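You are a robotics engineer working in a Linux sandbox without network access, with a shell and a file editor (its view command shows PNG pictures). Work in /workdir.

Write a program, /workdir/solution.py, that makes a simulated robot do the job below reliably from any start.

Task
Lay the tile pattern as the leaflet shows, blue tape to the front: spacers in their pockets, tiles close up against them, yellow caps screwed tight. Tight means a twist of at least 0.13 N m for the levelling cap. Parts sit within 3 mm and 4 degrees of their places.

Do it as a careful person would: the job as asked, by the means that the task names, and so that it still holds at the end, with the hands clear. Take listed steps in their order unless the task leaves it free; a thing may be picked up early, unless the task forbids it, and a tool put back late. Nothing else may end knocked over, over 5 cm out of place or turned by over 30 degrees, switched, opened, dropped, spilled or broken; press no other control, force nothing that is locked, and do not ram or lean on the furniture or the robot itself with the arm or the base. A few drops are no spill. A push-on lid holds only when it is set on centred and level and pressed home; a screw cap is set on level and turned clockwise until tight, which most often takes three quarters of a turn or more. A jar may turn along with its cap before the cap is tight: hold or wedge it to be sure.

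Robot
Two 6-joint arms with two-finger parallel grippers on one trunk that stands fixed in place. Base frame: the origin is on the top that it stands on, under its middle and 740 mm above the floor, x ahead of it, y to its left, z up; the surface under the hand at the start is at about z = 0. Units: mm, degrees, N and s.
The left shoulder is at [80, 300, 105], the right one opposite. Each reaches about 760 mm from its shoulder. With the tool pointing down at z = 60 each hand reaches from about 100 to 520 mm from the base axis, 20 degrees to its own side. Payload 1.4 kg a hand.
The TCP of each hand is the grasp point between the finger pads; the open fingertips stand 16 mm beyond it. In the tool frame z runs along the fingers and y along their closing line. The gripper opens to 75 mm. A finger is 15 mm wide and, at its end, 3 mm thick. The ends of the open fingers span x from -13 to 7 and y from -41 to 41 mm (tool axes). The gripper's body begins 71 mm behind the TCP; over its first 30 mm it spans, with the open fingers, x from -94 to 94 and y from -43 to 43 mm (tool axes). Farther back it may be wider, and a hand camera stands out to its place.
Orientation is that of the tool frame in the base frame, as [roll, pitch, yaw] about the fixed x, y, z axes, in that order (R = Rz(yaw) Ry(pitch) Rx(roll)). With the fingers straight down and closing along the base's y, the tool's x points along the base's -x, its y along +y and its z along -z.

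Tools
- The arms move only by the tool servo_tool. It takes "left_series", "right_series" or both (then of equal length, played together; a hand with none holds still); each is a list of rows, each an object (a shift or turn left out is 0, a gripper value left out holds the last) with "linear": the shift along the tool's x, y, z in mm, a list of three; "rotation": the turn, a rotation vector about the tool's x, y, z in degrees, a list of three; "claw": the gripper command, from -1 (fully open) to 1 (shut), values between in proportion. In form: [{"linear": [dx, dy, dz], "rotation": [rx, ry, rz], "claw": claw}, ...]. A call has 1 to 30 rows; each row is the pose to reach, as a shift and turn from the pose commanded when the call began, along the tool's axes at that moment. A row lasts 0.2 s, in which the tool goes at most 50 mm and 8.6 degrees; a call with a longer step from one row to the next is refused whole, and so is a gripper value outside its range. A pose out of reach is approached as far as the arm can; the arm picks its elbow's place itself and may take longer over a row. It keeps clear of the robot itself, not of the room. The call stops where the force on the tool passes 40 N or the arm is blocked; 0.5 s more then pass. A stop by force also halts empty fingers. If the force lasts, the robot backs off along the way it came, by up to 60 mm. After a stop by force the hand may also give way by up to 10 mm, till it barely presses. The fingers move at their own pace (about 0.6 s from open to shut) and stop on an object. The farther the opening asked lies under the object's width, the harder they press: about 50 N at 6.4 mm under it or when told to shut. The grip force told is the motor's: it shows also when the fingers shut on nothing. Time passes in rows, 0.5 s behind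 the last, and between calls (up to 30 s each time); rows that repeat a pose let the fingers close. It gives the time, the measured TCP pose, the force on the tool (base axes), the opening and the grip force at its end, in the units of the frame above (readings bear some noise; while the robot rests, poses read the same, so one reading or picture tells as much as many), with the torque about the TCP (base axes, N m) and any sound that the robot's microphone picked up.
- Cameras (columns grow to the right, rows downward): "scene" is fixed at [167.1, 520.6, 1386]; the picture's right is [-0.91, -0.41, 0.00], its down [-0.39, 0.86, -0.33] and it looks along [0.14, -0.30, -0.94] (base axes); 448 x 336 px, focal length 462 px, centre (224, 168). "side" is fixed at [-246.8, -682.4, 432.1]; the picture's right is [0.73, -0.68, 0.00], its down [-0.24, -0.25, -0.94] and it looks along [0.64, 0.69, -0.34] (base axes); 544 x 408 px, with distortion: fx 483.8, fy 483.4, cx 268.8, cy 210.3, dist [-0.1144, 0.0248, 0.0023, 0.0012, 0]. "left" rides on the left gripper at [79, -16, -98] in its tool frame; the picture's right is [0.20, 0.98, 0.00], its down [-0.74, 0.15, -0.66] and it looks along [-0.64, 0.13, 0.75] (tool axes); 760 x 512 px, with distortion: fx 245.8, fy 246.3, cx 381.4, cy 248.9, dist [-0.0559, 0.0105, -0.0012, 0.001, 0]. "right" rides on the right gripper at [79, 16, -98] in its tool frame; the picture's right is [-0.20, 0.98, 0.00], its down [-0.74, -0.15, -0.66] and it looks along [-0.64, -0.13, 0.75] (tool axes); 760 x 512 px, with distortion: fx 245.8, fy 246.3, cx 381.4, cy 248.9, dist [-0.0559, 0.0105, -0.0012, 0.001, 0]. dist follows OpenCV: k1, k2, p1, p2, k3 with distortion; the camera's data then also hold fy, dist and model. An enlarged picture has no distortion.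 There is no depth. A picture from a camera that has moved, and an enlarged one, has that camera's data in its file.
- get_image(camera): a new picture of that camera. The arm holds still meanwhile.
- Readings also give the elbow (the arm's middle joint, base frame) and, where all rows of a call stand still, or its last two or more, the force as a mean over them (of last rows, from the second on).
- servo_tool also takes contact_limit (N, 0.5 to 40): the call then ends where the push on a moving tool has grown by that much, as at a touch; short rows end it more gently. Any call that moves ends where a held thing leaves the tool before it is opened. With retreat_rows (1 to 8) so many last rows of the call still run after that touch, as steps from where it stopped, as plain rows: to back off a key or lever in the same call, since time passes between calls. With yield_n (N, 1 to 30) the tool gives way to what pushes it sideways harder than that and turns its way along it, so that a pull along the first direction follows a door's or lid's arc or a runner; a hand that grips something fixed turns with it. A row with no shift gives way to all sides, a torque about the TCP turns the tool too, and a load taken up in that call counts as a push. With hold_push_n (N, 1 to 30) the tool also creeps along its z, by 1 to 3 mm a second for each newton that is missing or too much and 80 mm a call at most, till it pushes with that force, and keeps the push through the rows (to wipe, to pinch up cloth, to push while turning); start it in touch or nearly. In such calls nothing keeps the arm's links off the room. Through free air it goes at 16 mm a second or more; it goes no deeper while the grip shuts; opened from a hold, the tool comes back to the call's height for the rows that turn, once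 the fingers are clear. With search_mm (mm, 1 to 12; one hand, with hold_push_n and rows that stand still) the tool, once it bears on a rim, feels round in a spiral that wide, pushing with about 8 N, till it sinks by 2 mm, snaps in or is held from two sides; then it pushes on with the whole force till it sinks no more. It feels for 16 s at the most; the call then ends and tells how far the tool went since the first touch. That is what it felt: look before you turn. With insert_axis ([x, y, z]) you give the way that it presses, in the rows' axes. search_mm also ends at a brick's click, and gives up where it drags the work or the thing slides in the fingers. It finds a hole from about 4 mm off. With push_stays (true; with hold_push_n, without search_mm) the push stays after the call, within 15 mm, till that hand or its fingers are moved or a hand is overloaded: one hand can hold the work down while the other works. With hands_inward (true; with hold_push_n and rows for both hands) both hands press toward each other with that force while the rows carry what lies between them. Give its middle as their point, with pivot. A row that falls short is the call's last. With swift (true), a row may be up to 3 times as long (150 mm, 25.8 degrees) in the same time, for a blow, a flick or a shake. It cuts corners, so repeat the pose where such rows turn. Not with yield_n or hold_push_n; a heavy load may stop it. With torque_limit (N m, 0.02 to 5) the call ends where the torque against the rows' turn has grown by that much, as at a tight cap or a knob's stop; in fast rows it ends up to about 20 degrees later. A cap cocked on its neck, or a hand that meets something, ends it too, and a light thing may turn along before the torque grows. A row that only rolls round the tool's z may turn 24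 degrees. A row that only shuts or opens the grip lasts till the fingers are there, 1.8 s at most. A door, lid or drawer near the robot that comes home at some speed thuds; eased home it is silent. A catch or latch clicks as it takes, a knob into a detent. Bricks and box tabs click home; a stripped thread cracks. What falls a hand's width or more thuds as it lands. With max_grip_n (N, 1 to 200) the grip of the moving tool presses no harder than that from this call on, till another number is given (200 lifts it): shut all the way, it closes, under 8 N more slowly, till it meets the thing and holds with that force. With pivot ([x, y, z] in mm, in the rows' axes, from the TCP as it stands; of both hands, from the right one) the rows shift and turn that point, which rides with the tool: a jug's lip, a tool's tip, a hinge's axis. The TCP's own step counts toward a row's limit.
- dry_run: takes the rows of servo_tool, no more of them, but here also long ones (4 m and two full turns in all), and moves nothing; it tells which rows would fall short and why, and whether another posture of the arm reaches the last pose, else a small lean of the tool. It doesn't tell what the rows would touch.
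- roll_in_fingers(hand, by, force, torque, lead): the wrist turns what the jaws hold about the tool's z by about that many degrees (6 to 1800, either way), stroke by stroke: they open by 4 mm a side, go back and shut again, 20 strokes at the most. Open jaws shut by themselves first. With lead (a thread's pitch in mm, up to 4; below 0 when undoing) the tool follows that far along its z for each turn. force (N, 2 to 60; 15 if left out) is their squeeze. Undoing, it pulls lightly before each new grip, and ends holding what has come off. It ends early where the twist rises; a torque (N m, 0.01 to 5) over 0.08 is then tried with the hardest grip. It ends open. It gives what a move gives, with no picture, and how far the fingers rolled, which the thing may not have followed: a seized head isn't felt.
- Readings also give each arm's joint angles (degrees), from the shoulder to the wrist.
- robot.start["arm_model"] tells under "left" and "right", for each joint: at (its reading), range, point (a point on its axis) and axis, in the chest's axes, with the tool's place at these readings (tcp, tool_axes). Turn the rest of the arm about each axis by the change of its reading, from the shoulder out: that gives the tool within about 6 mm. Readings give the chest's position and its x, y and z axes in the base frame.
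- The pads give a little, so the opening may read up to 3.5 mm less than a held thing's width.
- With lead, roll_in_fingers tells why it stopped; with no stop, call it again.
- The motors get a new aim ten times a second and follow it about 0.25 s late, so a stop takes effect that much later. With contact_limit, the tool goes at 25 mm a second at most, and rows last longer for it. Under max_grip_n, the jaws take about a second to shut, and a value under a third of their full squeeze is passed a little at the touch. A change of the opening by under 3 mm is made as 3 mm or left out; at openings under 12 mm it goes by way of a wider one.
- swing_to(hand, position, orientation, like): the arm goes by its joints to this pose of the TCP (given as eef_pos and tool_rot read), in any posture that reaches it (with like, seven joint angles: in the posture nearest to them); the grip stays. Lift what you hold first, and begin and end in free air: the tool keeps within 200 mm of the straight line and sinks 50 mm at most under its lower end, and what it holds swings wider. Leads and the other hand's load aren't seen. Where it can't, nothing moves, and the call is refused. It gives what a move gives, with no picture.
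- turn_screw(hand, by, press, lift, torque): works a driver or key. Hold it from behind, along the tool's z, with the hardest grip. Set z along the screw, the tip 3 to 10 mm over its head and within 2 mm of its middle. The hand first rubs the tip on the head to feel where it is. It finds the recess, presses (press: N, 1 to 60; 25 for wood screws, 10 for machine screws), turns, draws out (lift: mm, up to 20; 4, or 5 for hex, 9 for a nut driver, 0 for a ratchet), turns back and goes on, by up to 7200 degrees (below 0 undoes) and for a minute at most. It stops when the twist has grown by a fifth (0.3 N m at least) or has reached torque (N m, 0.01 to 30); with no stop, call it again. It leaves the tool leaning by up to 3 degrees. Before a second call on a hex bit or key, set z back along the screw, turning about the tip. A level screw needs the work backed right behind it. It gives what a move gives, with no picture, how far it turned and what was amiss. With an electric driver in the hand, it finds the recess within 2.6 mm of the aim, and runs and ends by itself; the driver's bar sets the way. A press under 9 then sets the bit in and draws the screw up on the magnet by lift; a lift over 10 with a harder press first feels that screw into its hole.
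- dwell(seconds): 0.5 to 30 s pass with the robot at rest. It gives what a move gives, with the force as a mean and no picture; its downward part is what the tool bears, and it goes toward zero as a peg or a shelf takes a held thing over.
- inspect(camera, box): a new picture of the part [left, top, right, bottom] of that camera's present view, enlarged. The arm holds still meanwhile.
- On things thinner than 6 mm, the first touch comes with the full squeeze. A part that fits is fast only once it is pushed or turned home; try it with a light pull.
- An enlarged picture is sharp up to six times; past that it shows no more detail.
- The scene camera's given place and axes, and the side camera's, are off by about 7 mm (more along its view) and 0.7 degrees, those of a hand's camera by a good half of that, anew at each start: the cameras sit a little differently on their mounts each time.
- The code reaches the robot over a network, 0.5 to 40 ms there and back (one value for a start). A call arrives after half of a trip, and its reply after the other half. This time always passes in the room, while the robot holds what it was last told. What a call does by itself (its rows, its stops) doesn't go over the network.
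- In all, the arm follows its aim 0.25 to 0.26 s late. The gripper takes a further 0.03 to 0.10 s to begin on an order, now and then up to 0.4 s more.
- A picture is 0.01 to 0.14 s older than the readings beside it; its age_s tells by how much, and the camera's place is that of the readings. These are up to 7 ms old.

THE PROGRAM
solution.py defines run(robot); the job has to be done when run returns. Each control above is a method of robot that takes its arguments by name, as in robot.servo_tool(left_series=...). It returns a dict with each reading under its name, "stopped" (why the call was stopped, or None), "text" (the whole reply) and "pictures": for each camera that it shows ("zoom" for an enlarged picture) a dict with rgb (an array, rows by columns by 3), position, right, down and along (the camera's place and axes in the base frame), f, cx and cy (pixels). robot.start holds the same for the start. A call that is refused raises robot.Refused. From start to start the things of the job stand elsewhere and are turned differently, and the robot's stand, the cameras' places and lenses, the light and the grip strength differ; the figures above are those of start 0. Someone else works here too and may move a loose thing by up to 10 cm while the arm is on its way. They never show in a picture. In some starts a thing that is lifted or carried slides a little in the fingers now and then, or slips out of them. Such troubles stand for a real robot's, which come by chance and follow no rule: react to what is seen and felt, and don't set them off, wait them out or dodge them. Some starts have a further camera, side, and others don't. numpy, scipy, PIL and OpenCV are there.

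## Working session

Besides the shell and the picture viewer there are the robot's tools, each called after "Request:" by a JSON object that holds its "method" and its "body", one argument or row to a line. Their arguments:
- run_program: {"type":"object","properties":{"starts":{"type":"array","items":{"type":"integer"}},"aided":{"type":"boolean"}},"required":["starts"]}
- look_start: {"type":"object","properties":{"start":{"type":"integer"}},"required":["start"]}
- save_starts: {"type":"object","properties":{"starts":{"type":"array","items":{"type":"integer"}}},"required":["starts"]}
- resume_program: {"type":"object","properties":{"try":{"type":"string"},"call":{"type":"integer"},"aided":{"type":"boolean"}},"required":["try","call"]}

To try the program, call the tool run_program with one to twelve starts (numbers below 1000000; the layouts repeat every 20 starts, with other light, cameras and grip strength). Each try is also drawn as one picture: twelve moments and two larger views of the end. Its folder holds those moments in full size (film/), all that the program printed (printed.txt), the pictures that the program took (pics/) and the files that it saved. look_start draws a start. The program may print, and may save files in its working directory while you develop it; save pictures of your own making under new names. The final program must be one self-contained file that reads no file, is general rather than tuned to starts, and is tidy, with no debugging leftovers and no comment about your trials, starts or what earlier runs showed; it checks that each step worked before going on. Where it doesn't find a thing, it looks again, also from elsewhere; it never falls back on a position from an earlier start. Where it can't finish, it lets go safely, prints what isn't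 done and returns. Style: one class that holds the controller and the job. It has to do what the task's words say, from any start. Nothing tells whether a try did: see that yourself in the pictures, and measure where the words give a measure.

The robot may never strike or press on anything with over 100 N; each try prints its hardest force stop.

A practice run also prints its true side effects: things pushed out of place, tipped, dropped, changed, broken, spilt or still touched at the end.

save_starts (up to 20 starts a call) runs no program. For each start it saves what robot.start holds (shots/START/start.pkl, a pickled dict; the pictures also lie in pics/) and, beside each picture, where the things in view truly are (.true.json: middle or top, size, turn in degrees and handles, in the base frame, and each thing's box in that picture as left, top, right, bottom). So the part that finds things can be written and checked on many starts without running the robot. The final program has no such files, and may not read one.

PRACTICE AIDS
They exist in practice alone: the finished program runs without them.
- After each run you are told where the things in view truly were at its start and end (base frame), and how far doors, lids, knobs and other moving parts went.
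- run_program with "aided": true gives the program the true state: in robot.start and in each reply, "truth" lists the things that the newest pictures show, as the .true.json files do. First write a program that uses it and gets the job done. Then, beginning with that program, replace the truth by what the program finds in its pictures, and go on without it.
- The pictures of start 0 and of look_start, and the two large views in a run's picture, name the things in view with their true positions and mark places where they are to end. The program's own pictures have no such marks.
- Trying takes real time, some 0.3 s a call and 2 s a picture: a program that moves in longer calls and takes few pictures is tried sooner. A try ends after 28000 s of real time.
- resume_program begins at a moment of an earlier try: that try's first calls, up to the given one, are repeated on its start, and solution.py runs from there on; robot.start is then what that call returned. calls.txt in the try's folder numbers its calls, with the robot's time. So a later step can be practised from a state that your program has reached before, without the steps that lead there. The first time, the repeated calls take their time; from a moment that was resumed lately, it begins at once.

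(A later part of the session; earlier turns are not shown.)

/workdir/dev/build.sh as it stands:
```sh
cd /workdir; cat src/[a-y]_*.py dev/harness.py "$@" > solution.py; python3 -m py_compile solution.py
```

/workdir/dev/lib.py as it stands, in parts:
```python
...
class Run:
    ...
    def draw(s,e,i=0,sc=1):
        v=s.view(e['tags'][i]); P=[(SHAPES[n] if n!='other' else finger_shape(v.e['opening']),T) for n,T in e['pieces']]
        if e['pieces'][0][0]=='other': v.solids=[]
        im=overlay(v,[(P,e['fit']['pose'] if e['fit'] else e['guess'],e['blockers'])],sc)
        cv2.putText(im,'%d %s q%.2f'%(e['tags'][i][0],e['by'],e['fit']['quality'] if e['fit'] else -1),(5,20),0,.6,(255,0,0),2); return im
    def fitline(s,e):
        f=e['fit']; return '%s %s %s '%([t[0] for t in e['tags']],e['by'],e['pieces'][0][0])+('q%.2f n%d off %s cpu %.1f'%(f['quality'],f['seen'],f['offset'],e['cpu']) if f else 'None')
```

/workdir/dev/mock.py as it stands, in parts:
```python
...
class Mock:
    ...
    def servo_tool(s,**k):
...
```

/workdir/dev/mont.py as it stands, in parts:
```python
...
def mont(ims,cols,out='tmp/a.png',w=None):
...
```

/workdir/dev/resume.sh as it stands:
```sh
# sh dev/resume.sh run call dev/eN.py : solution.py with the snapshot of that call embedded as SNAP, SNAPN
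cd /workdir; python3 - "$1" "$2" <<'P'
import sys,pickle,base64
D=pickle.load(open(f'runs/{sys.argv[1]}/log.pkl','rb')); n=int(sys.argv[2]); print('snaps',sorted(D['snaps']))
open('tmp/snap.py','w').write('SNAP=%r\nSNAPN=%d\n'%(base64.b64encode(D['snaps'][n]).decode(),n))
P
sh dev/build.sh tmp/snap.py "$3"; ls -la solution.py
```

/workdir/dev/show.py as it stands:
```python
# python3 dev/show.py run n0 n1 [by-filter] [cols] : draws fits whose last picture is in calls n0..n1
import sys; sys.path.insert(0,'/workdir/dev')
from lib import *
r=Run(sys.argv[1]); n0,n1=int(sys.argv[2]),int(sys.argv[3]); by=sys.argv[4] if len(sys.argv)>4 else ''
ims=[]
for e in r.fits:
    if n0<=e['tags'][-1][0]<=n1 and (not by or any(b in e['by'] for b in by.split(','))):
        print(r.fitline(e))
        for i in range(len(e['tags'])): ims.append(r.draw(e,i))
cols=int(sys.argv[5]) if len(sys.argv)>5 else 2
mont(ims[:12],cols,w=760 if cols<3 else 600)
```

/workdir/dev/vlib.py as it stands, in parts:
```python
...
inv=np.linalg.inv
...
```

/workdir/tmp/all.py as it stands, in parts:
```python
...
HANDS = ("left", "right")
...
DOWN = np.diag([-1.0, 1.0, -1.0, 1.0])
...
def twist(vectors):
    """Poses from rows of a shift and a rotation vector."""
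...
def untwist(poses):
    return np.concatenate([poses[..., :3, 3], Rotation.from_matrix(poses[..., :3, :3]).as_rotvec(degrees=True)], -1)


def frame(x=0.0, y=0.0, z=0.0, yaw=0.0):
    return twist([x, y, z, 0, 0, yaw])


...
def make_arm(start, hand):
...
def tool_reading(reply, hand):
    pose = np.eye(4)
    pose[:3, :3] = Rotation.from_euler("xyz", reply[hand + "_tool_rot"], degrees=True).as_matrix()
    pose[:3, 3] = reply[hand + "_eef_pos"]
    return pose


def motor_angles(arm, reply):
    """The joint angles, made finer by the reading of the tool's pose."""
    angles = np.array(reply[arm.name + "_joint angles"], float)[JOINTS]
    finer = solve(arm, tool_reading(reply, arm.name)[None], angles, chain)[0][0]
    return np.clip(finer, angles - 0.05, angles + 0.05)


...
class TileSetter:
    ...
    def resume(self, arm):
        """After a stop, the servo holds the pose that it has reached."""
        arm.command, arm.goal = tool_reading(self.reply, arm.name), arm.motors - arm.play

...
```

```bash
cd /workdir && ls -l --time-style=full-iso runs/013_start*/log.pkl | cut -c30-; grep -v survey runs/013_start11/notes.txt | sed 's/inhand.*| board/b/; s/-0\.0/0/g; s/0\.0/0/g' | cut -c1-130 | tail -n +8
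```

```text
472 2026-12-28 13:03:21.040445290 +0000 runs/013_start11/log.pkl
017 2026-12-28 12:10:46.952312256 +0000 runs/013_start3/log.pkl
737 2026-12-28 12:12:19.572316163 +0000 runs/013_start5/log.pkl
447 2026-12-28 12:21:32.268339475 +0000 runs/013_start9/log.pkl
[82 144s]   done 0 0.5 0 -0.1 0
[82 144s] bring spacer 429.1 -267.7 right cost 0 lean 0 to -52.0 27.0 -4.0 
[88 156s]   aim x4 -0.7 0.5 0.3 0 0.1 -0.1
[89 157s]   took; seen off 0.2 0.9 -1.9 0.1 0.1 0.2 width 6.1
[92 162s]   sight q 0.78 0.64 b 1.8 0.4 0.4 0.2 0 -0.1 | off -4.5 -0.6 14.3 -0.7 0.2 -0.1 | F 2.2 3.0 1.0
[93 165s]   aim x1 0.2 0.2 0.1 0 0.1 0
[96 166s]   sight q 0.76 0.64 b -0.4 0.4 0 0.1 -0.1 0.1 | off -0.1 -0.4 0.5 0 0.3 0 | F 0.5 1.5 3.7
[100 169s]   check q 0.60 0.81 -52.1 26.6 -3.5 0.1 0.1 0
[100 169s]   done -0.1 -0.4 0 0 0
[100 169s] bring spacer 275.1 -274.3 right cost 0 lean 0 to 52.0 -27.0 -4.0 
[106 181s]   aim x4 -0.3 -0.3 0.6 0.1 0 0.1
[107 182s]   took; seen off 0.5 0.6 -1.8 0.2 0.3 -0.4 width 6.1
[110 186s]   sight q 0.74 0.82 b 0.1 0.7 -0.9 0.2 -0.2 0.1 | off 1.4 -1.8 15.0 -0.8 0.2 -0.4 | F 1.5 2.6 1.2
[114 193s]   aim x4 -0.9 -0.6 0 0.2 0 0.1
[116 197s]   wiggle -0.7 -0.9 -6.4 -0.5 -0.5 0.1 -> 0.6 0.4 -6.3 -0.5 -0.1 0
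[118 197s]   sight q 0.79 0.84 b -2.2 1.4 -0.3 0 0 0.2 | off 1.6 -1.1 4.7 0.5 -0.3 -0.2 | F 2.7 2.7 4.8
[121 198s]   sight q 0.74 0.82 b -0.3 -1.4 -0.1 -0.3 0.2 -0.1 | off 1.7 -1.5 15.4 0.5 -0.2 -0.2 | F -1.4 -2.1 -1.2
[125 205s]   aim x4 1.1 -0.5 1.5 0.4 -0.1 0.2
[127 209s]   wiggle 0.5 -1.1 -7.1 -0.6 0.3 -0.2 -> 0.8 -1.0 -7.0 -0.7 0.1 0.1
[129 209s]   sight q 0.80 0.81 b 1.7 0.3 0.3 0.3 -0.1 -0.1 | off -2.4 -1.0 4.8 0.4 0.2 0 | F -0.4 -0.5 1.5
[132 211s]   sight q 0.70 0.79 b -0.4 -1.2 -0.4 -0.3 0.1 0 | off 1.1 1.3 23.5 1.3 -0.4 0.4 | F -2.9 -2.5 -1.8
[136 218s]   aim x4 0.8 0.2 0 -0.1 0.2 0.1
[138 222s]   wiggle 0.4 0.2 -6.2 -0.3 0 0.1 -> -0.8 0 -6.8 -0.2 0 0.3
[140 222s]   sight q 0.79 0.84 b 0.3 1.7 0.3 0.4 -0.2 0.1 | off 0.5 -1.6 4.6 -0.2 0.1 -0.5 | F 0.6 0.4 3.4
[143 223s]   sight q 0.70 0.81 b -0.8 -1.2 -0.5 -0.3 0.2 0 | off 3.3 0.5 19.1 0.4 -0.3 -0.4 | F -1.8 -2.1 -0.2
[147 230s]   aim x4 2.6 -0.6 2.3 0.1 0.4 0.1
[149 234s]   wiggle 0.8 -1.5 -6.6 -0.1 0.4 0.1 -> 0.9 -1.1 -6.7 0 0.3 0.1
[151 234s]   sight q 0.80 0.76 b 0.8 1.3 0.2 0.3 -0.2 0 | off -1.9 -2.3 4.6 -0.4 0.4 -0.2 | F -1.2 -0.4 3.8
[152 235s] SETBACK the spacer does not go down
[155 239s]   sight q 0.75 0.63 b 0.9 -0.3 1.5 0.1 -0.1 -0.2 | off 0.8 1.2 18.0 0 0.4 0.1 | F 1.3 0 -0.4
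[159 246s]   aim x4 0.8 -1.5 1.0 0.1 0.3 -0.1
[162 247s]   sight q 0.79 0.65 b -0.6 -0.1 -0.1 0 0.1 0 | off 0.3 0.2 0.5 0 0.1 -0.1 | F 2.0 0.6 4.2
[166 250s]   check q 0.64 0.79 -109.7 -79.7 0.6 0 0.2 -0.2
[166 250s] bring spacer 174.2 -27.8 right cost 0 lean 0 to 52.0 -27.0 -4.0 
[172 261s]   aim x4 -2.3 -1.3 0 0.3 -0.1 0
[173 262s]   took; seen off -0.3 -0.4 0.1 -0.1 0 0.1 width 6.1
[176 266s]   sight q 0.74 0.80 b 0.8 0.5 -0.3 0.2 0 0.1 | off -0.3 0.3 16.2 -0.9 -0.1 -0.4 | F 0.6 2.3 -0.2
[177 268s]   aim x1 -0.2 -0.2 -0.6 0.1 0 0.2
[179 272s]   wiggle 0.3 -0.3 -6.0 -0.4 -0.3 0.2 -> 0.2 -0.1 -6.4 -0.5 -0.1 0
[181 272s]   sight q 0.78 0.84 b -2.2 0.3 -0.2 -0.1 0 0.3 | off 2.0 -0.5 4.7 0.6 -0.4 -0.4 | F -0.2 0.9 2.3
[184 274s]   sight q 0.73 0.83 b -0.1 -0.6 0.4 -0.1 0.1 -0.1 | off 2.3 -0.4 14.0 0.3 0 -0.3 | F -1.4 -1.3 -1.0
[188 281s]   aim x4 1.0 -0.3 1.7 0.1 0.1 -0.3
[191 282s]   sight q 0.79 0.79 b 0.9 0.7 -0.6 0.1 -0.2 -0.1 | off 0 -0.4 0.5 0.3 0.3 0 | F 0.4 1.3 4.9
[195 284s]   check q 0.76 0.80 52.1 -27.4 -3.5 -0.1 0.1 -0.1
[195 284s]   done 0.1 -0.4 0 -0.1 0
[195 284s] bring spacer 189.3 -265.5 right cost 0 lean 0 to 52.0 27.0 -4.0 
[199 293s]   aim x2 0.6 -0.5 0.3 -0.2 0 0.2
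[200 294s]   took; seen off 0 1.0 -1.3 -0.3 0.2 0.3 width 6.2
[203 299s]   sight q 0.73 0.60 b 3.4 0.8 0.5 0.2 -0.2 -0.2 | off -3.6 -0.2 15.7 0 0 0.2 | F 3.7 3.3 1.1
[207 306s]   aim x4 0.4 1.4 -3.1 -0.1 0.2 0
[209 310s]   wiggle 0.1 0.5 -5.0 -0.3 0 -0.1 -> 1.2 -0.7 -1.5 0 0.2 0.2
[211 310s]   sight q 0.72 0.58 b -1.0 -0.5 -1.1 -0.3 -0.1 0.1 | off -0.3 0.7 0.6 0.3 0 -0.3 | F 0.3 0.3 1.8
[215 313s]   check q 0.60 0.72 51.8 27.7 -3.3 0.1 0.1 -0.2
[215 313s]   done -0.2 0.7 0 -0.2 0
[215 313s] bring green 205.6 -170.8 right cost 0 lean 0 to -104.0 0 0 
[220 326s]   aim x2 -0.8 -0.4 0.7 0.3 -0.3 0.1
[221 327s]   took; seen off -0.2 -1.9 0.1 0.2 -0.3 -0.7 width 49.1
[224 333s]   sight q 0.71 0.62 b 1.4 0.8 0.5 0.4 0 -0.3 | off 0.9 -1.9 45.9 -0.6 -0.4 0.2 | F -2.0 -3.5 -1.1
[228 339s]   aim x4 -0.5 0.2 1.5 0 0.2 0
[230 345s]   wiggle 2.8 1.0 -8.5 -0.5 0.4 0.2 -> 3.6 1.1 -8.4 -0.7 0.5 -0.3
[232 345s]   sight q 0.60 0.64 b -0.5 0 0.1 0 -0.2 0.1 | off -3.3 1.3 7.6 0.5 2.3 0.1 | F -0.9 -1.3 2.6
[235 347s]   sight q 0.70 0.62 b -0.3 -1.3 -0.2 -0.4 0.2 -0.1 | off -2.1 3.3 51.0 0.9 2.7 0 | F -0.3 -3.5 -2.0
[239 354s]   aim x4 0.2 -0.1 1.5 0 -0.1 -0.1
[242 356s]   sight q 0.59 0.70 b 1.1 0.6 0.3 0.4 0 -0.1 | off 1.1 0.8 8.4 -0.1 -18.3 0 | F 1.3 -0.3 1.6
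[245 358s]   sight q 0.58 0.65 b -0.5 -0.9 -0.2 -0.3 0.1 0 | off 0.2 -1.3 50.8 0.7 -0.8 0.2 | F 0.1 0.3 -1.5
[249 365s]   aim x4 0.5 -0.4 2.3 0.3 0.1 0.1
[251 370s]   wiggle -0.2 1.4 -3.9 -0.5 -0.2 0 -> -0.6 2.0 -3.9 -0.6 -0.1 0
[253 370s]   sight q 0.66 0.71 b 0.1 0.8 0.3 0.3 -0.2 0.1 | off 0.8 1.0 7.9 0.1 -17.9 0 | F 0.1 0.1 1.7
[256 372s]   sight q 0.61 0.64 b -0.6 -0.3 -0.1 -0.2 0.1 0 | off 0.5 1.1 49.1 -0.1 0.5 -0.2 | F 0.2 -0.4 -1.5
[260 379s]   aim x4 0.8 1.2 -1.8 -0.1 0.1 -0.2
[262 385s]   wiggle -0.9 1.1 -2.7 -0.2 0 0.1 -> -0.6 0.9 -2.4 -0.5 -0.1 0.1
[264 385s]   sight q 0.50 0.66 b 0.7 -0.1 -0.4 0.1 -0.1 -0.1 | off -0.2 0.9 0.5 0.4 0.4 0.1 | F -0.7 -0.3 -0.9
[268 387s]   check q 0.61 0.62 -104.0 0.8 0 -0.1 0.2 0.1
[268 387s]   done 0 0.8 0 0.1 0
[268 387s] bring red 321.3 472.2 left cost 10 lean 8 to 104.0 0 0 
[272 399s]   aim x1 -0.2 0.9 0.1 0.2 0 -0.1
[273 400s]   took; seen off 0.7 -0.4 0.1 0.8 -0.7 0.6 width 49.1
[276 406s]   sight q 0.66 0.50 b 0.5 2.2 -1.9 0.3 0.1 0.6 | off -2.7 -2.2 45.1 0 0.2 -0.9 | F -2.8 2.4 -2.1
[280 413s]   aim x4 0.2 2.8 3.5 -0.3 0 -0.3
[282 418s]   wiggle 0.6 -1.7 -3.4 0.4 -0.3 -0.1 -> 0 -0.8 -2.8 0.3 -0.1 -0.1
[284 418s]   sight q 0.68 0.55 b -0.5 -0.8 0.6 -0.1 0.1 -0.2 | off 0 0.4 0.6 -0.1 0 0.5 | F -4.8 2.5 -0.8
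[288 421s]   check q 0.53 0.71 104.0 0.3 0.7 0 -0.1 0.4
[288 421s]   done 0 0.3 0 0.4 0
[288 421s] bring cream 415.4 -172.7 right cost 2 lean 0 to 0 0 0 
[293 435s]   aim x2 0.8 -0.3 -0.6 0 0 0
[294 436s]   took; seen off -1.2 -1.5 0.9 0.2 0.4 -0.3 width 49.1
[297 442s]   sight q 0.76 0.56 b 0.3 -0.1 1.0 -0.1 -0.1 -0.2 | off 0.9 0.5 44.0 -0.2 -1.6 -0.1 | F 1.4 1.8 -0.4
[299 446s]   aim x2 0.2 0.1 -0.6 -0.1 0 0.2
[302 448s]   sight q 0.70 0.50 b -1.4 0.9 0.3 0.1 0.3 0 | off 0.6 -0.9 -0.3 -0.1 -0.2 -0.4 | F 2.3 0.8 3.0
[306 451s]   check q 0.54 0.73 0.3 -0.5 0.1 -0.2 -0.2 -0.4
[306 451s]   done 0.3 -0.5 0 -0.4 0
[306 451s] bring green 426.6 342.8 left cost 12 lean 0 to -104.0 59.0 0 
[313 468s]   aim x4 -2.0 0.9 -1.5 0 0.3 -0.3
[314 469s]   took; seen off -2.5 -1.0 1.4 1.6 1.3 -0.9 width 49.1
[317 475s]   sight q 0.63 0.51 b 2.3 0.4 1.8 0.1 -0.5 0.1 | off -0.2 -3.4 20 1.2 0.9 -0.1 | F -1.5 1.1 -1.0
[318 477s]   aim x1 0.5 0 0.4 -0.2 0 0.3
[321 478s]   sight q 0.48 0.52 b -0.5 -0.9 -0.2 -0.1 0.1 -0.2 | off -0.2 -0.1 4.1 0.7 -10.1 0.1 | F 0.2 0.1 4.0
[324 480s]   sight q 0.61 0.53 b -0.5 1.2 -0.3 0.1 0.1 0.2 | off 1.6 0 22.5 -0.1 -0.3 -0.2 | F -1.1 -0.8 -1.5
[325 483s]   aim x1 0 0.2 0.1 -0.2 -0.1 0.2
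[328 484s]   sight q 0.50 0.52 b 0.1 -0.8 -0.1 -0.1 0 -0.1 | off 0 1.1 3.3 0.5 -10.4 0 | F -0.7 0.9 5.2
[331 486s]   sight q 0.62 0.52 b -0.6 0.3 0.2 0 0 0.1 | off 0.1 0.4 20.8 0.1 -0.3 -0.1 | F -1.0 0.2 -1.4
[335 493s]   aim x4 -0.2 -0.1 -0.9 -0.1 -0.1 0
[338 494s]   sight q 0.49 0.51 b 0.8 -0.7 0.1 -0.1 0 -0.1 | off -0.3 -0.7 4.7 0.3 -10 0 | F 0.1 1.4 3.5
[341 496s]   sight q 0.62 0.52 b -0.7 1.0 0 0.1 0.1 0.1 | off 0.3 -0.6 21.4 -0.1 -0.2 -0.2 | F 1.1 -0.9 -1.8
[342 499s]   aim x1 0.2 0.2 0.3 0 0.1 -0.1
[345 500s]   sight q 0.52 0.51 b 0.7 -1.0 -0.1 -0.1 -0.1 -0.1 | off -0.4 0.6 0.3 -0.4 0.1 0.3 | F 0 0.3 3.9
[349 503s] SETBACK the tile is not where it was set down
[352 508s] bring cream 425.7 471.8 left cost 10 lean 0 to 104.0 59.0 0 
[355 517s]   aim x1 0.4 0.1 0.3 -0.3 0.2 0
[356 519s]   took; seen off -0.3 -0.9 -1.7 0.4 -0.1 0.6 width 49.1
[359 525s]   sight q 0.72 0.53 b 1.6 2.5 -1.1 0.2 0.2 0.2 | off -1.9 -4.6 24.3 0 0 0.1 | F 0.2 -0.2 0.4
[363 532s]   aim x4 -0.6 0.5 1.0 -0.1 0 0.1
[365 536s]   wiggle 0.7 0.2 -4.1 -0.1 0 0.1 -> 1.0 0.7 -4.1 -0.2 0.1 -0.2
[367 536s]   sight q 0.69 0.53 b -0.8 -0.6 1.0 -0.2 0.2 0 | off -0.2 1.3 2.1 0.1 -0.4 0.1 | F 1.4 -0.6 1.1
[370 538s]   sight q 0.74 0.52 b -0.6 0.6 -0.2 0.2 0 0 | off 0.2 1.2 20.5 0.6 0 0.4 | F -4.5 0.8 -1.0
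[374 545s]   aim x4 0.2 0.9 1.8 0 0 0
[376 550s]   wiggle -0.6 0.5 -3.8 0 -0.2 -0.1 -> -0.7 -0.5 -4.2 -0.1 0 -0.2
[378 550s]   sight q 0.70 0.51 b 0.8 -1.0 -0.1 0 -0.3 0.1 | off 0 0.3 2.3 -0.3 0 0.1 | F 2.2 -1.2 -0.2
[381 552s]   sight q 0.73 0.50 b -1.7 0.7 -0.4 0.2 0.3 -0.3 | off 0.9 0.5 23.4 -0.1 0.1 -0.1 | F -3.8 1.0 -1.5
[385 559s]   aim x4 -0.8 0.3 0.4 0.1 -0.2 0.1
[387 563s]   wiggle 0 0 -4.4 0.2 -0.4 0 -> 0.2 -1.2 -5.7 0.3 -0.2 0
[389 563s]   sight q 0.70 0.48 b 0.8 -0.1 1.0 -0.2 -0.1 0.2 | off -0.8 -1.3 2.9 0.1 -0.1 -0.2 | F 0.8 -0.4 -0.7
[392 565s]   sight q 0.73 0.49 b 0.1 0.7 -0.6 0 0.1 0 | off 0.8 -0.9 25.3 -0.2 -0.5 -0.3 | F -1.1 0.6 -2.2
[396 572s]   aim x4 0.4 1.0 0.6 0.1 0 -0.4
[398 576s]   wiggle 0.7 0.6 -7.9 0.2 -0.3 -0.1 -> 0.2 0.7 -7.2 -0.1 -0.1 0
[400 576s]   sight q 0.63 0.49 b 0.9 -1.1 -0.4 -0.2 -0.2 0.1 | off -0.9 1.6 1.9 -0.3 -1.7 0 | F -1.4 0.2 2.3
[401 579s] SETBACK the tile does not go down
[404 582s]   sight q 0.60 0.48 b -2.3 -2.8 1.0 -0.5 0 -0.3 | off 2.2 2.0 18.0 0.4 -0.5 0.4 | F 1.1 -2.6 -0.4
[406 586s]   aim x2 0 0.7 0.2 0.4 0 0
[409 588s]   sight q 0.61 0.51 b -0.1 0.2 -0.6 0.3 0 -0.1 | off -0.9 0.6 0.6 -0.7 0 0.1 | F 1.9 -0.4 2.5
[413 591s]   check q 0.50 0.59 -90.7 -79.1 0.4 -0.1 0.1 -20
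[413 591s] bring cream 190.9 -29.4 left cost 10 lean 0 to 104.0 59.0 0 
[416 598s]   aim x1 0.6 0.3 -0.3 0.2 0.1 0
[417 599s]   took; seen off -0.5 -0.4 1.8 -0.4 -0.2 -0.1 width 49.0
[420 603s] SETBACK the board is not where it was
[423 611s]   sight q 0.69 0.50 b 2.0 0.6 0 0 -0.2 0.1 | off -2.5 0.9 21.0 0.1 0.4 0.2 | F -2.4 2.5 -1.6
[427 619s]   aim x4 -0.1 -0.6 0.5 -0.1 0 0.4
[430 620s]   sight q 0.64 0.51 b -1.0 -1.5 -0.1 -0.1 0.1 -0.1 | off 1.1 2.0 0.4 0 0 0.2 | F 1.8 -0.1 3.1
[434 624s]   check q 0.50 0.62 -88.4 -78.5 0.4 0 0.1 -19.9
[434 624s] bring cream 194.1 -29.5 left cost 20 lean 0 to 104.0 59.0 0 
[440 635s]   aim x4 0.1 0.2 -1.5 0 0 0.1
[441 636s]   took; seen off 0.8 -0.6 0.7 0 -0.2 -0.1 width 49.1
[444 640s]   sight q 0.72 0.50 b 2.4 2.7 -0.7 0.4 0 0.3 | off -2.1 -4.8 19.3 0 0.2 -0.2 | F 1.1 -0.6 -0.7
[448 647s]   aim x4 -0.2 -0.4 1.1 -0.1 0.1 -0.1
[450 651s]   wiggle 1.2 0 -2.9 -0.2 0.3 -0.3 -> 0.7 0.5 -3.1 -0.1 0 -0.2
[452 651s]   sight q 0.69 0.48 b 0.1 -0.7 0.8 -0.1 0 0.2 | off -0.6 0.8 0.5 0.2 -0.1 0 | F 3.3 -1.5 0.6
[456 654s]   check q 0.49 0.67 103.3 59.7 0.5 0.1 -0.2 0.1
[459 660s]   aim x2 0.2 -0.1 -1.0 0.4 0 0
[464 664s]   check q 0.53 0.61 103.0 57.5 0.7 -0.3 0 0.7
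[469 672s]   aim x4 0.8 -1.6 0.9 -0.2 -0.2 0.3
[474 676s]   check q 0.53 0.54 103.3 56.3 2.1 0.9 -2.4 0.7
[479 684s]   aim x4 -2.3 -0.4 0.3 0.3 -0.1 0.3
[484 688s]   check q 0.53 0.63 103.4 56.1 2.0 0.8 -2.6 0.6
[488 695s]   aim x3 -0.1 -0.7 -0.9 -0.1 0 0.1
[493 698s]   check q 0.50 0.63 103.3 55.6 1.8 0.9 -2.4 0.4
```

```bash
cd /workdir && python3 - <<'E'
import sys; sys.path.insert(0,'dev')
from lib import *
ims=[]
for run,n0,n1 in (('013_start5',99,103),('013_start3',83,91),('013_start9',75,77)):
    r=Run(run)
    for e in r.fits:
        if n0<=e['tags'][-1][0]<=n1:
            print(run,r.fitline(e)); ims.append(r.draw(e,len(e['tags'])-1))
mont(ims[:6],3,w=620)
E
```

```text
013_start5 [103] sight_held spacer q0.44 n261 off [-1.38  0.09  2.26  0.68 -0.23 -0.5 ] cpu 0.3
013_start3 [88] sight_held spacer q0.43 n293 off [-2.27 -1.72 -1.2   1.21 -8.78 -0.4 ] cpu 0.3
013_start3 [91] sight_held spacer q0.42 n291 off [-2.05 -1.63 -1.38  1.02 -8.48 -0.35] cpu 0.3
013_start9 [76] sight_part spacer q0.05 n358 off [-16.43 -12.68  -0.13  -0.06   0.02  18.36] cpu 0.3
```

View /workdir/tmp/a.png

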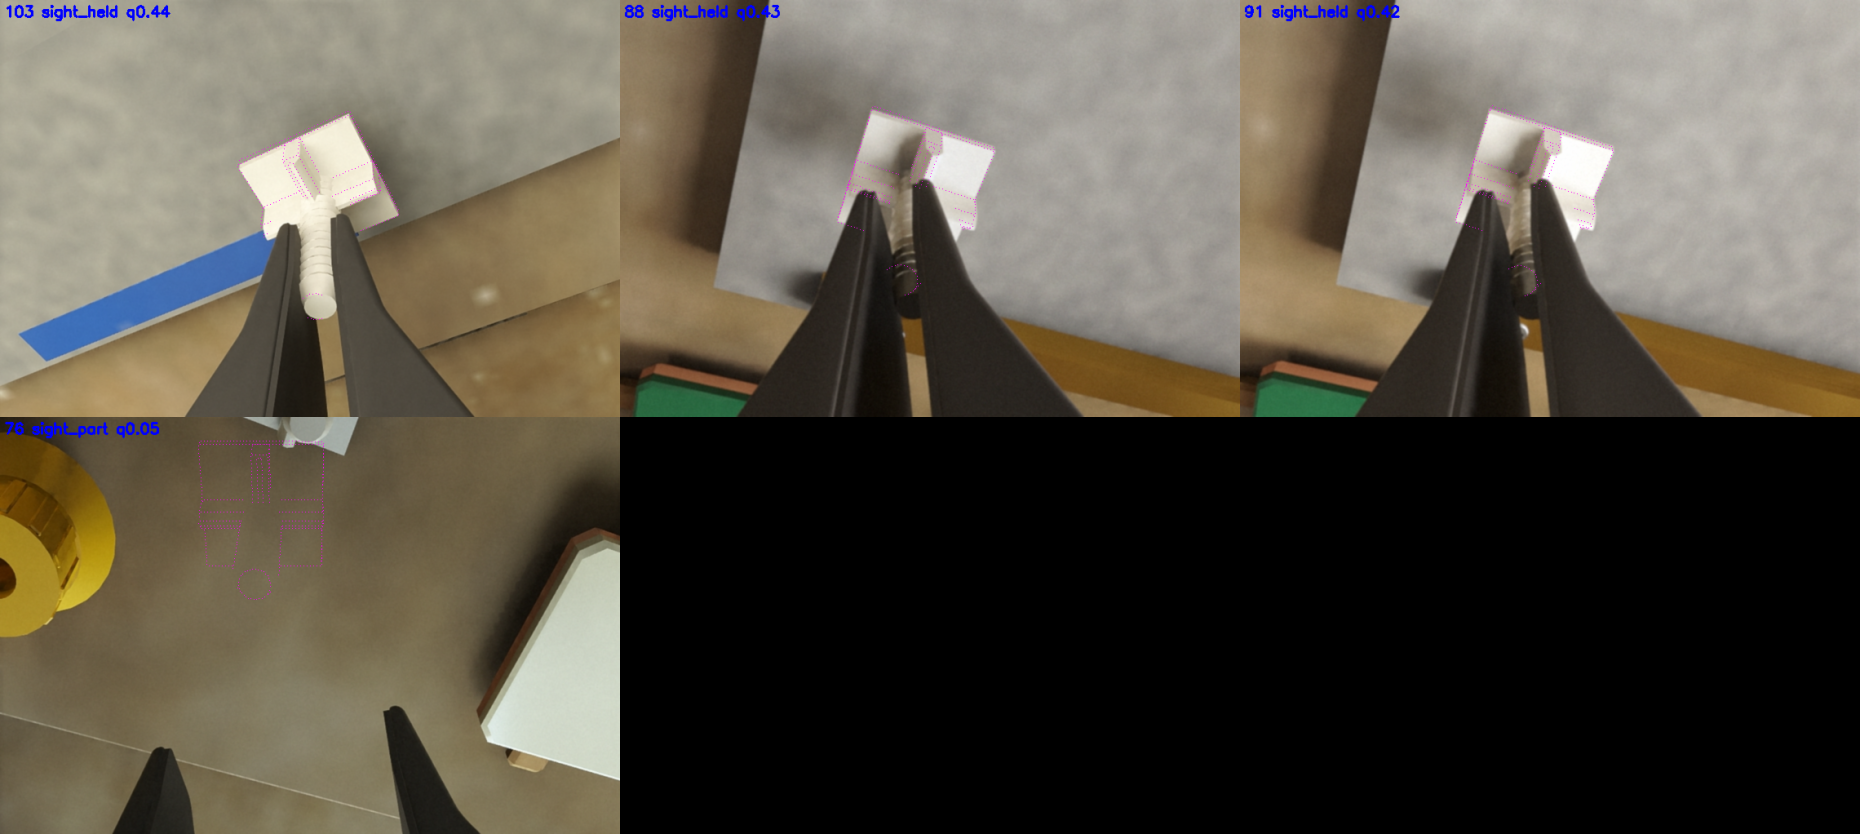

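```bash
cd /workdir && python3 - <<'E'
import sys; sys.path.insert(0,'dev')
from lib import *
for run,lo,hi in (('013_start5',60,90),('013_start11',108,190)):
  r=Run(run)
  for e in r.log:
    if e['kind']=='follow' and e['by']=='aim' and lo<e['n']<hi:
        a=e['after']; res=e['goal']+a['play']-a['motors']
        print(e['n'],e['rows'],'res',res,'sag',a['sag'],'drv',a['drive'].astype(int))
E
```

```text
62 8 res [-0.03  0.13 -0.26  0.12  0.04  0.05] sag [-0.06  0.11 -0.14  0.13 -0.04  0.15] drv [-1 -1  1 -1 -1 -1]
67 5 res [ 0.02 -0.08 -0.06 -0.16 -0.13 -0.  ] sag [-0.16  0.09 -0.28  0.27  0.1   0.01] drv [-1  1  1 -1 -1 -1]
68 5 res [ 0.15 -0.08 -0.09  0.15  0.15  0.22] sag [-0.14  0.01 -0.34  0.12 -0.03 -0.  ] drv [-1  1  1 -1 -1 -1]
69 5 res [ 0.05  0.02  0.46 -0.27  0.01  0.02] sag [-0.   -0.08 -0.43  0.27  0.12  0.21] drv [-1  1  1 -1 -1 -1]
70 5 res [-0.16  0.15 -0.46  0.34 -0.23 -0.08] sag [ 0.04 -0.06  0.03 -0.01  0.13  0.22] drv [-1  1  1 -1 -1 -1]
80 8 res [-0.11 -0.26  0.32 -0.36  0.08 -0.08] sag [-0.01  0.04 -0.36  0.21 -0.19  0.14] drv [-1  1  1 -1 -1 -1]
85 6 res [ 0.12 -0.49 -0.12  0.2   0.18  0.2 ] sag [-0.07 -0.03 -0.13  0.04  0.01 -0.06] drv [-1  1  1 -1 -1 -1]
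86 5 res [-0.1  -0.2  -0.1  -0.1  -0.12  0.07] sag [ 0.04 -0.51 -0.25  0.24  0.19  0.13] drv [-1  1  1 -1 -1 -1]
87 5 res [ 0.02  0.1   0.48 -0.26 -0.02 -0.12] sag [-0.07 -0.7  -0.36  0.14  0.07  0.19] drv [-1  1  1 -1 -1 -1]
88 5 res [-0.1   0.12 -0.33  0.13 -0.05 -0.23] sag [-0.06 -0.59  0.12 -0.12  0.05  0.07] drv [-1  1  1 -1 -1 -1]
111 6 res [ 0.31  0.32 -0.27  0.24  0.18  0.1 ] sag [ 0.06 -0.31  0.14 -0.1   0.12  0.09] drv [-1 -1  1 -1 -1 -1]
112 5 res [-0.31  0.28  0.03 -0.26 -0.3  -0.17] sag [ 0.37  0.04 -0.14  0.14  0.3   0.18] drv [-1 -1  1 -1 -1 -1]
113 5 res [-0.28  0.2   0.03  0.14  0.1  -0.17] sag [ 0.05  0.35 -0.11 -0.12 -0.01  0.  ] drv [-1 -1  1 -1 -1 -1]
114 5 res [ 0.09 -0.26  0.42 -0.35 -0.12 -0.02] sag [-0.24  0.57 -0.09  0.02  0.09 -0.18] drv [-1 -1  1 -1 -1 -1]
122 6 res [ 0.24 -0.74 -0.03  0.5   0.29  0.53] sag [-0.15  0.34  0.33 -0.32 -0.03 -0.2 ] drv [-1  1  1 -1 -1 -1]
123 5 res [ 0.05 -0.55  0.52 -0.7  -0.1  -0.24] sag [ 0.08 -0.37  0.3   0.18  0.26  0.32] drv [-1  1  1 -1 -1 -1]
124 5 res [-0.09  0.11 -0.31  0.16  0.11  0.01] sag [ 0.12 -0.89  0.83 -0.52  0.17  0.07] drv [-1  1  1 -1 -1 -1]
125 5 res [-0.17  0.02 -0.38  0.1  -0.28 -0.36] sag [ 0.02 -0.75  0.51 -0.36  0.27  0.06] drv [-1  1  1 -1 -1 -1]
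133 6 res [ 0.22  0.67 -0.05  0.07  0.09  0.14] sag [-0.16 -0.69  0.14 -0.26 -0.01 -0.3 ] drv [-1 -1  1 -1 -1 -1]
134 5 res [ 0.04  0.44  0.24 -0.08 -0.11  0.36] sag [ 0.06 -0.01  0.09 -0.19  0.08 -0.17] drv [-1 -1  1 -1 -1 -1]
135 5 res [-0.13  0.1  -0.85  0.47  0.12  0.09] sag [ 0.09  0.45  0.33 -0.27 -0.03  0.18] drv [-1 -1  1 -1 -1 -1]
136 5 res [ 0.    0.05 -0.12  0.01  0.23 -0.08] sag [-0.05  0.57 -0.51  0.2   0.09  0.27] drv [-1 -1  1 -1 -1 -1]
144 6 res [-0.03 -0.35  0.27 -0.06 -0.23 -0.15] sag [-0.06  0.63 -0.63  0.21  0.32  0.17] drv [-1 -1  1 -1 -1 -1]
145 5 res [ 0.08 -0.22  0.47 -0.52 -0.07 -0.14] sag [-0.09  0.3  -0.36  0.15  0.09  0.02] drv [-1 -1  1 -1 -1 -1]
146 5 res [-0.01 -0.22  1.07 -0.41 -0.14  0.27] sag [-0.02  0.09  0.11 -0.37  0.02 -0.13] drv [-1 -1  1 -1 -1 -1]
147 5 res [-0.1   0.19 -0.93  0.41  0.29 -0.14] sag [-0.03 -0.11  1.19 -0.78 -0.11  0.14] drv [-1 -1  1 -1 -1 -1]
156 5 res [ 0.19 -0.42  0.47 -0.35 -0.06  0.11] sag [-0.03 -0.14  0.38 -0.32  0.26  0.05] drv [-1  1  1 -1 -1 -1]
157 5 res [-0.06  0.3  -0.63  0.35 -0.14 -0.02] sag [ 0.15 -0.56  0.85 -0.67  0.2   0.15] drv [-1  1  1 -1 -1 -1]
158 5 res [ 0.02 -0.02  0.17  0.15 -0.02  0.03] sag [ 0.08 -0.26  0.22 -0.32  0.07  0.11] drv [-1  1  1 -1 -1 -1]
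159 5 res [ 0.12  0.11 -0.43  0.11  0.25  0.22] sag [ 0.09 -0.28  0.39 -0.16  0.05  0.13] drv [-1  1  1 -1 -1 -1]
169 8 res [ 0.03  0.19  0.06 -0.32 -0.07  0.05] sag [ 0.1  -0.23  0.   -0.04  0.14  0.13] drv [-1  1  1 -1 -1 -1]
170 5 res [-0.17 -0.18  0.2   0.23 -0.05 -0.34] sag [ 0.11 -0.04  0.07 -0.37  0.07  0.16] drv [-1  1  1 -1 -1 -1]
171 5 res [-0.1   0.22 -0.29  0.21  0.23  0.11] sag [-0.07 -0.21  0.27 -0.14  0.02 -0.2 ] drv [-1  1  1 -1 -1 -1]
172 5 res [ 0.35 -0.17  0.21 -0.29 -0.25  0.3 ] sag [-0.18  0.01 -0.02  0.07  0.25 -0.1 ] drv [-1  1  1 -1 -1 -1]
177 6 res [ 0.05 -0.03  0.17 -0.2  -0.02 -0.15] sag [ 0.06 -0.23  0.35 -0.31 -0.09  0.09] drv [-1 -1  1 -1 -1 -1]
185 6 res [ 0.03  0.23 -0.49  0.22  0.21  0.05] sag [ 0.06 -0.23  0.35 -0.31 -0.09  0.09] drv [-1 -1  1 -1 -1 -1]
186 5 res [-0.28  0.38  0.22 -0.12 -0.13 -0.1 ] sag [ 0.08  0.   -0.14 -0.08  0.12  0.13] drv [-1 -1  1 -1 -1 -1]
187 5 res [ 0.21  0.25 -0.09  0.02  0.12 -0.12] sag [-0.2   0.39  0.08 -0.2  -0.01  0.03] drv [-1 -1  1 -1 -1 -1]
188 5 res [-0.07  0.04 -0.49  0.32  0.05  0.25] sag [-0.    0.64 -0.   -0.18  0.11 -0.1 ] drv [-1 -1  1 -1 -1 -1]
```

```bash
cd /workdir && python3 - <<'E'
import sys; sys.path.insert(0,'dev')
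from lib import *
r=Run('013_start11')
ims=[]
for n in (232,242,321,349,420,474):
    es=[e for e in r.fits if e['tags'][-1][0]==n]
    e=es[0] if n not in (349,474,420) else es[-1]
    for x in es: print(r.fitline(x))
    ims.append(r.draw(e,len(e['tags'])-1))
mont(ims[:6],3,w=640)
E
```

```text
[232] sight_held tile q0.60 n367 off [ 0.02 -0.01  0.96 -0.13  1.66 -0.05] cpu 0.2
[231, 232] sight_board board q0.64 n576 off [-0.53  0.04  0.1   0.01 -0.18  0.12] cpu 0.3
[242] sight_held tile q0.59 n276 off [ -0.25   0.15   8.03   0.1  -18.09   0.17] cpu 0.2
[241, 242] sight_board board q0.70 n474 off [ 1.06  0.64  0.25  0.37  0.   -0.08] cpu 0.3
[321] sight_held tile q0.48 n327 off [-1.06  0.01  4.08  0.27 -9.48  0.2 ] cpu 0.2
[320, 321] sight_board board q0.52 n1007 off [-0.53 -0.87 -0.22 -0.12  0.14 -0.17] cpu 0.5
[348, 349] sight_board board q0.52 n1304 off [-1.01  0.84 -0.19  0.23  0.01  0.1 ] cpu 0.4
[349] sight_part tile q0.45 n414 off [ 0.25  0.32 -3.   -0.15 -3.59 -0.5 ] cpu 0.3
[420] sight_held tile q0.71 n337 off [ 1.67 -0.2  -1.98  0.69  0.08  0.13] cpu 0.2
[419, 420] sight_board board q0.42 n1415 off [ 3.03  1.83 -0.53  0.27 -0.18  0.18] cpu 0.6
[419, 420] sight_board board q0.42 n1414 off [ 3.03  1.8  -0.53  0.27 -0.18  0.2 ] cpu 3.7
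[473, 474] sight_board board q0.53 n1559 off [-0.1   0.05 -0.01 -0.02  0.08  0.06] cpu 0.7
[474] sight_part tile q0.54 n448 off [ 0.33  2.28  2.    0.81 -2.48  0.72] cpu 0.4
```

View /workdir/tmp/a.png

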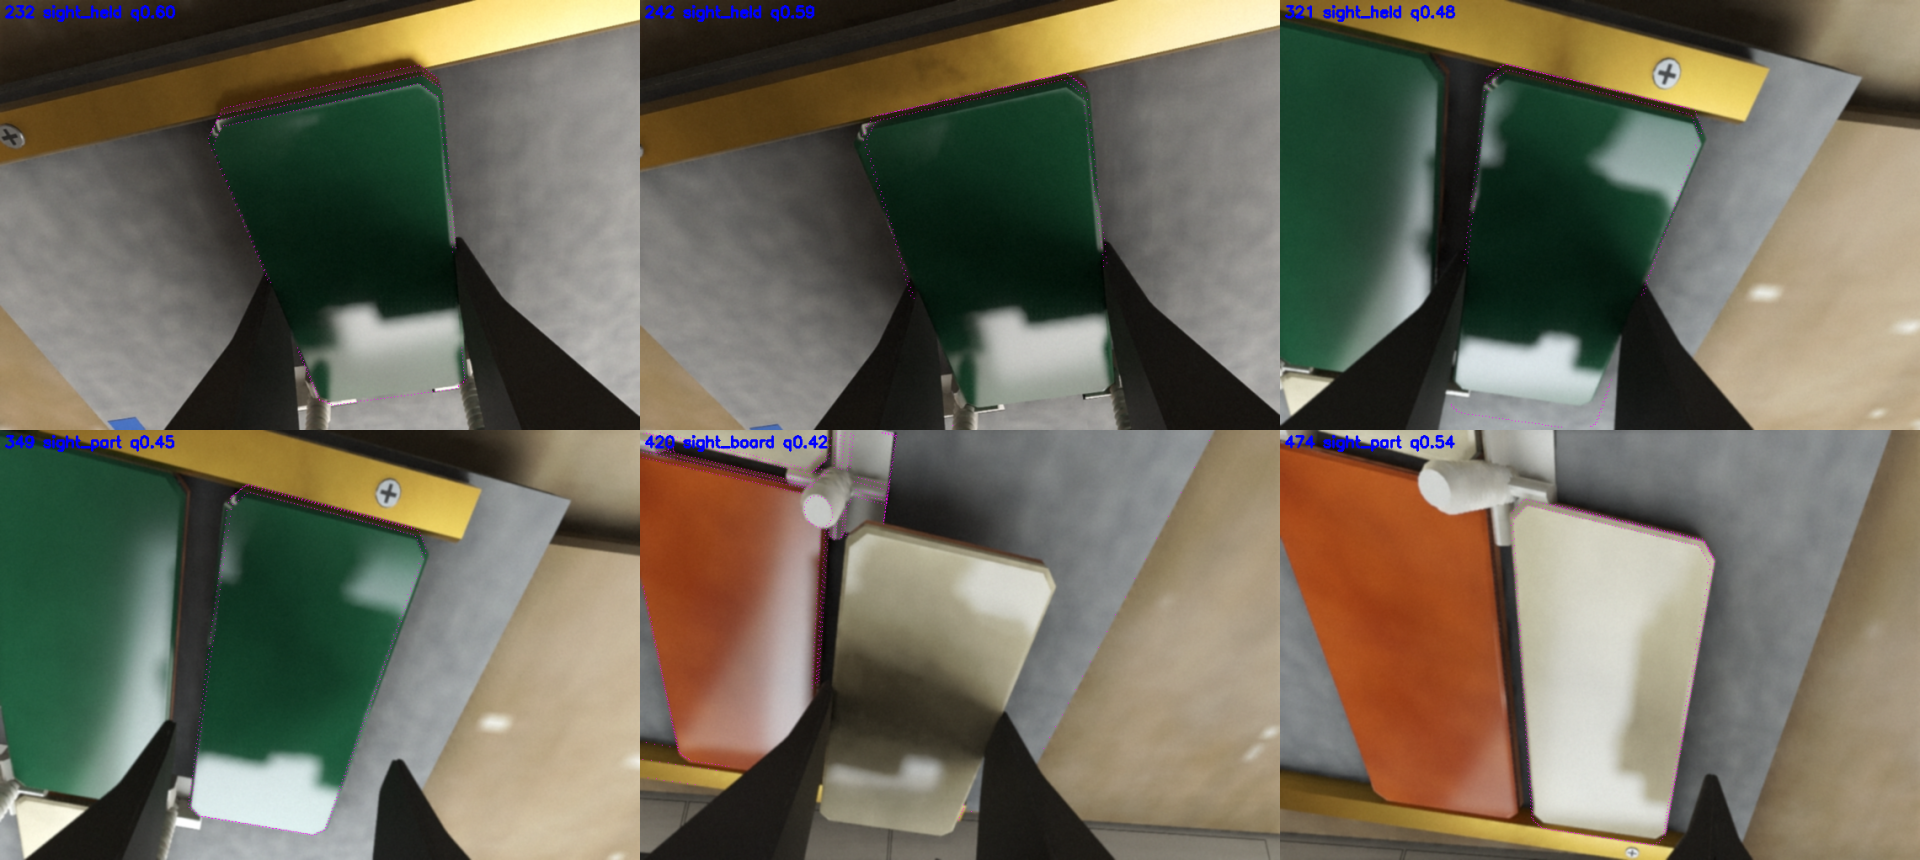

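```bash
cd /workdir
cat dev/e6.py | head -60; python3 - <<'E'
import sys; sys.path.insert(0,'dev')
from lib import *
r=Run('013_start11')
calls={e['n']:e for e in r.log if e['kind']=='call'}
for e in r.log:
    if e['kind']=='follow' and e['by']=='aim' and 120<e['n']<150:
        a=e['after']; c=calls[e['n']]; R=tool_reading(c['r'],a['name'])
        print(e['n'],'cmd',a['command'][:3,3],'read-cmd',R[:3,3]-a['command'][:3,3],untwist(inv(a['command'])@R)[3:],np.array(c['r']['right_ft_force']))
print(calls[146]['k']); print(calls[146]['r']['text'])
E
```

```text
def run(robot):
    j=start_dev(robot,Dev); a=j.arms['right']
    try:
        def rows(poses): return [{"linear": s[:3].tolist(), "rotation": s[3:].tolist()} for s in untwist(inv(a.command) @ np.array(poses))]
        k=0
        for z in (45,110):
          for ln in (0,15):
            for hd in (0,30,60,90,110,-30,-60,-90):
                P=[frame(a.foot[0]+r,a.foot[1],z,hd)@pitched(-ln)@DOWN for r in [260]+list(range(210,70,-5))]
                r=robot.dry_run(right_series=rows(P))
                if k==0: print(r['text'][:1500]); print({a:b for a,b in r.items() if 'short' in a})
                k+=1
                LOG.append(dict(kind='dry',z=z,ln=ln,hd=hd,P=P,r={a:b for a,b in r.items() if a!='pictures'}))
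    finally: save_log()
122 cmd [341.92  19.03  58.19] read-cmd [0.88 1.47 2.71] [-0.34 -0.3  -0.16] [1.  2.  1.4]
123 cmd [340.24  18.96  63.29] read-cmd [0.56 0.54 1.41] [0.24 0.05 0.16] [2.  2.6 2.2]
124 cmd [340.57  19.92  64.64] read-cmd [-0.47  0.98  1.16] [0.15 0.12 0.06] [-0.1  1.7  1.4]
125 cmd [341.74  19.6   64.89] read-cmd [-1.84  0.8  -0.19] [0.49 0.1  0.26] [-0.8 -1.   1. ]
133 cmd [344.42  19.15  73.2 ] read-cmd [-0.62 -0.15 -1.4 ] [0.56 0.2  0.35] [0.3 1.2 0.3]
134 cmd [343.05  19.79  68.51] read-cmd [ 0.35 -0.19  2.49] [ 0.15 -0.27 -0.  ] [0.  1.2 1.2]
135 cmd [342.    19.75  64.34] read-cmd [-1.4  -0.05  0.16] [ 0.23 -0.05 -0.21] [-1.8 -1.7 -0.9]
136 cmd [344.1   19.92  67.05] read-cmd [-2.5  -0.02 -0.05] [ 0.17  0.2  -0.12] [-2.5 -2.1 -1.1]
144 cmd [344.37  20.26  66.74] read-cmd [-1.77  0.24 -1.44] [ 0.41  0.1  -0.  ] [0.5 0.8 0.1]
145 cmd [343.63  20.    68.14] read-cmd [-1.43 -0.4  -0.84] [0.65 0.19 0.23] [1.3 1.  0.9]
146 cmd [343.3   20.64  67.55] read-cmd [0.7  1.06 1.95] [ 0.39 -0.18 -0.06] [0.8 0.1 0.5]
147 cmd [341.21  19.23  64.61] read-cmd [-1.91  0.97 -0.01] [ 0.42  0.21 -0.02] [-0.5 -1.   2. ]
{'right_series': [{'linear': [3.446860593868962, 2.940810567352713, -6.99183763141707], 'rotation': [0.5151079395124818, -0.931441152127066, -0.006947399932791865]}, {'linear': [3.446860593868962, 2.9408105673526848, -6.991837631417084], 'rotation': [0.5151079395124812, -0.9314411521270662, -0.006947399932791424]}, {'linear': [0.7131541566227497, 0.7057129365659591, -7.88155820694908], 'rotation': [-0.19993635717419536, -0.06576431869546644, -0.2299873911156505]}, {'linear': [0.4567188091324965, 0.6889234047693691, -2.393687461137958], 'rotation': [-0.23976489489001188, -0.09778430269799201, -0.2319820401163114]}, {'linear': [0.41684838110990086, 0.5537441476523526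, 0.6181785308904324], 'rotation': [-0.24098800290983305, -0.09876761540349702, -0.2320432940040205]}]}
t: 228.4
left_eef_pos: [284.8, 411.9, 146.2]
left_tool_rot: [179.4, -1.3, -156.7]
left_ft_force: [-0.2, 0.3, -0.8]
left_ft_torque: [0.01, -0.04, 0.0]
left_gripper_width: 75.0
left_grip_force: 0.1
left_joint angles: [-25.6, 6.2, 0.0, 93.4, 81.6, 90.7, -2.3]
left_elbow: [104.2, 321.0, 367.1]
right_eef_pos: [344.0, 21.7, 69.5]
right_tool_rot: [177.0, 0.0, 172.1]
right_ft_force: [0.8, 0.1, 0.5]
right_ft_torque: [-0.01, 0.02, -0.01]
right_gripper_width: 6.1
right_grip_force: 59.0
right_joint angles: [43.3, 40.8, 0.0, 61.8, 75.0, 88.1, 51.2]
right_elbow: [199.9, -168.1, 304.9]
right joints allow a turn about the tool's z of: [60.0, -170.0]
chest position: [-0.0, -0.1, 104.8]
chest axes: [[1.0, 0.0, 0.0], [0.0, 1.0, 0.0], [0.0, 0.0, 1.0]]
```

```bash
cd /workdir && cat > dev/e8.py <<'E'
def run(robot):
    A={h:make_arm(robot.start,h) for h in HANDS}; out=[]
    def go(name,offs,**k):
        ser={}
        for h,a in A.items():
            P=[T[h]@twist(np.r_[o,np.zeros(6-len(o))]) for o in offs]
            ser[h+'_series']=[{"linear": s[:3].tolist(), "rotation": s[3:].tolist()} for s in untwist(inv(a.command)@np.array(P))]; a.command=P[-1]
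        r=robot.servo_tool(**ser,**k)
        out.append(dict(name=name,t=r['t'],stopped=r['stopped'],**{h:dict(cmd=a.command,read=tool_reading(r,h),q=motor_angles(a,r),F=r[h+'_ft_force']) for h,a in A.items()}))
    T={h:frame(a.command[0,3],a.command[1,3],a.command[2,3]+10)@DOWN for h,a in A.items()}
    Z=lambda *zs:[[0,0,-z] for z in zs]
    go('-',Z(0))
    N=9
    for i in range(N): go('P1',Z(6,6,6,3,0))
    for i in range(N): go('P2',Z(6,6,6,3,0,0,0,0))
    for i in range(N): go('P3',Z(8,8,6,5,4,3,2,1.5,1,.5,.2,0))
    for i in range(N): go('up',Z(8)); go('P4',Z(4,0))
    for i in range(N): go('P5',Z(20,20,10,0))
    for i in range(N): go('P6',[np.array([1,1,1,.2,.2,.2])*a*(-1)**k for k,a in enumerate(np.linspace(6,0,9))])
    for i in range(N): go('P7',[np.array([1,1,-1,.2,.2,.2])*a for a in (6,6,3,0)])
    for i in range(14): go('C.5',[np.array([1,1,-1,.2,.2,.2])*-.5*(i+1)])
    for i in range(14): go('C.1',[np.array([1,1,-1,.2,.2,.2])*(-7-.1*(i+1))])
    for i in range(4): go('null',[np.array([1,1,-1,.2,.2,.2])*(-8.4)]*5)
    pickle.dump(out,open('out.pkl','wb'))
E
sh dev/build.sh dev/e8.py
```

```text
(no output)
```

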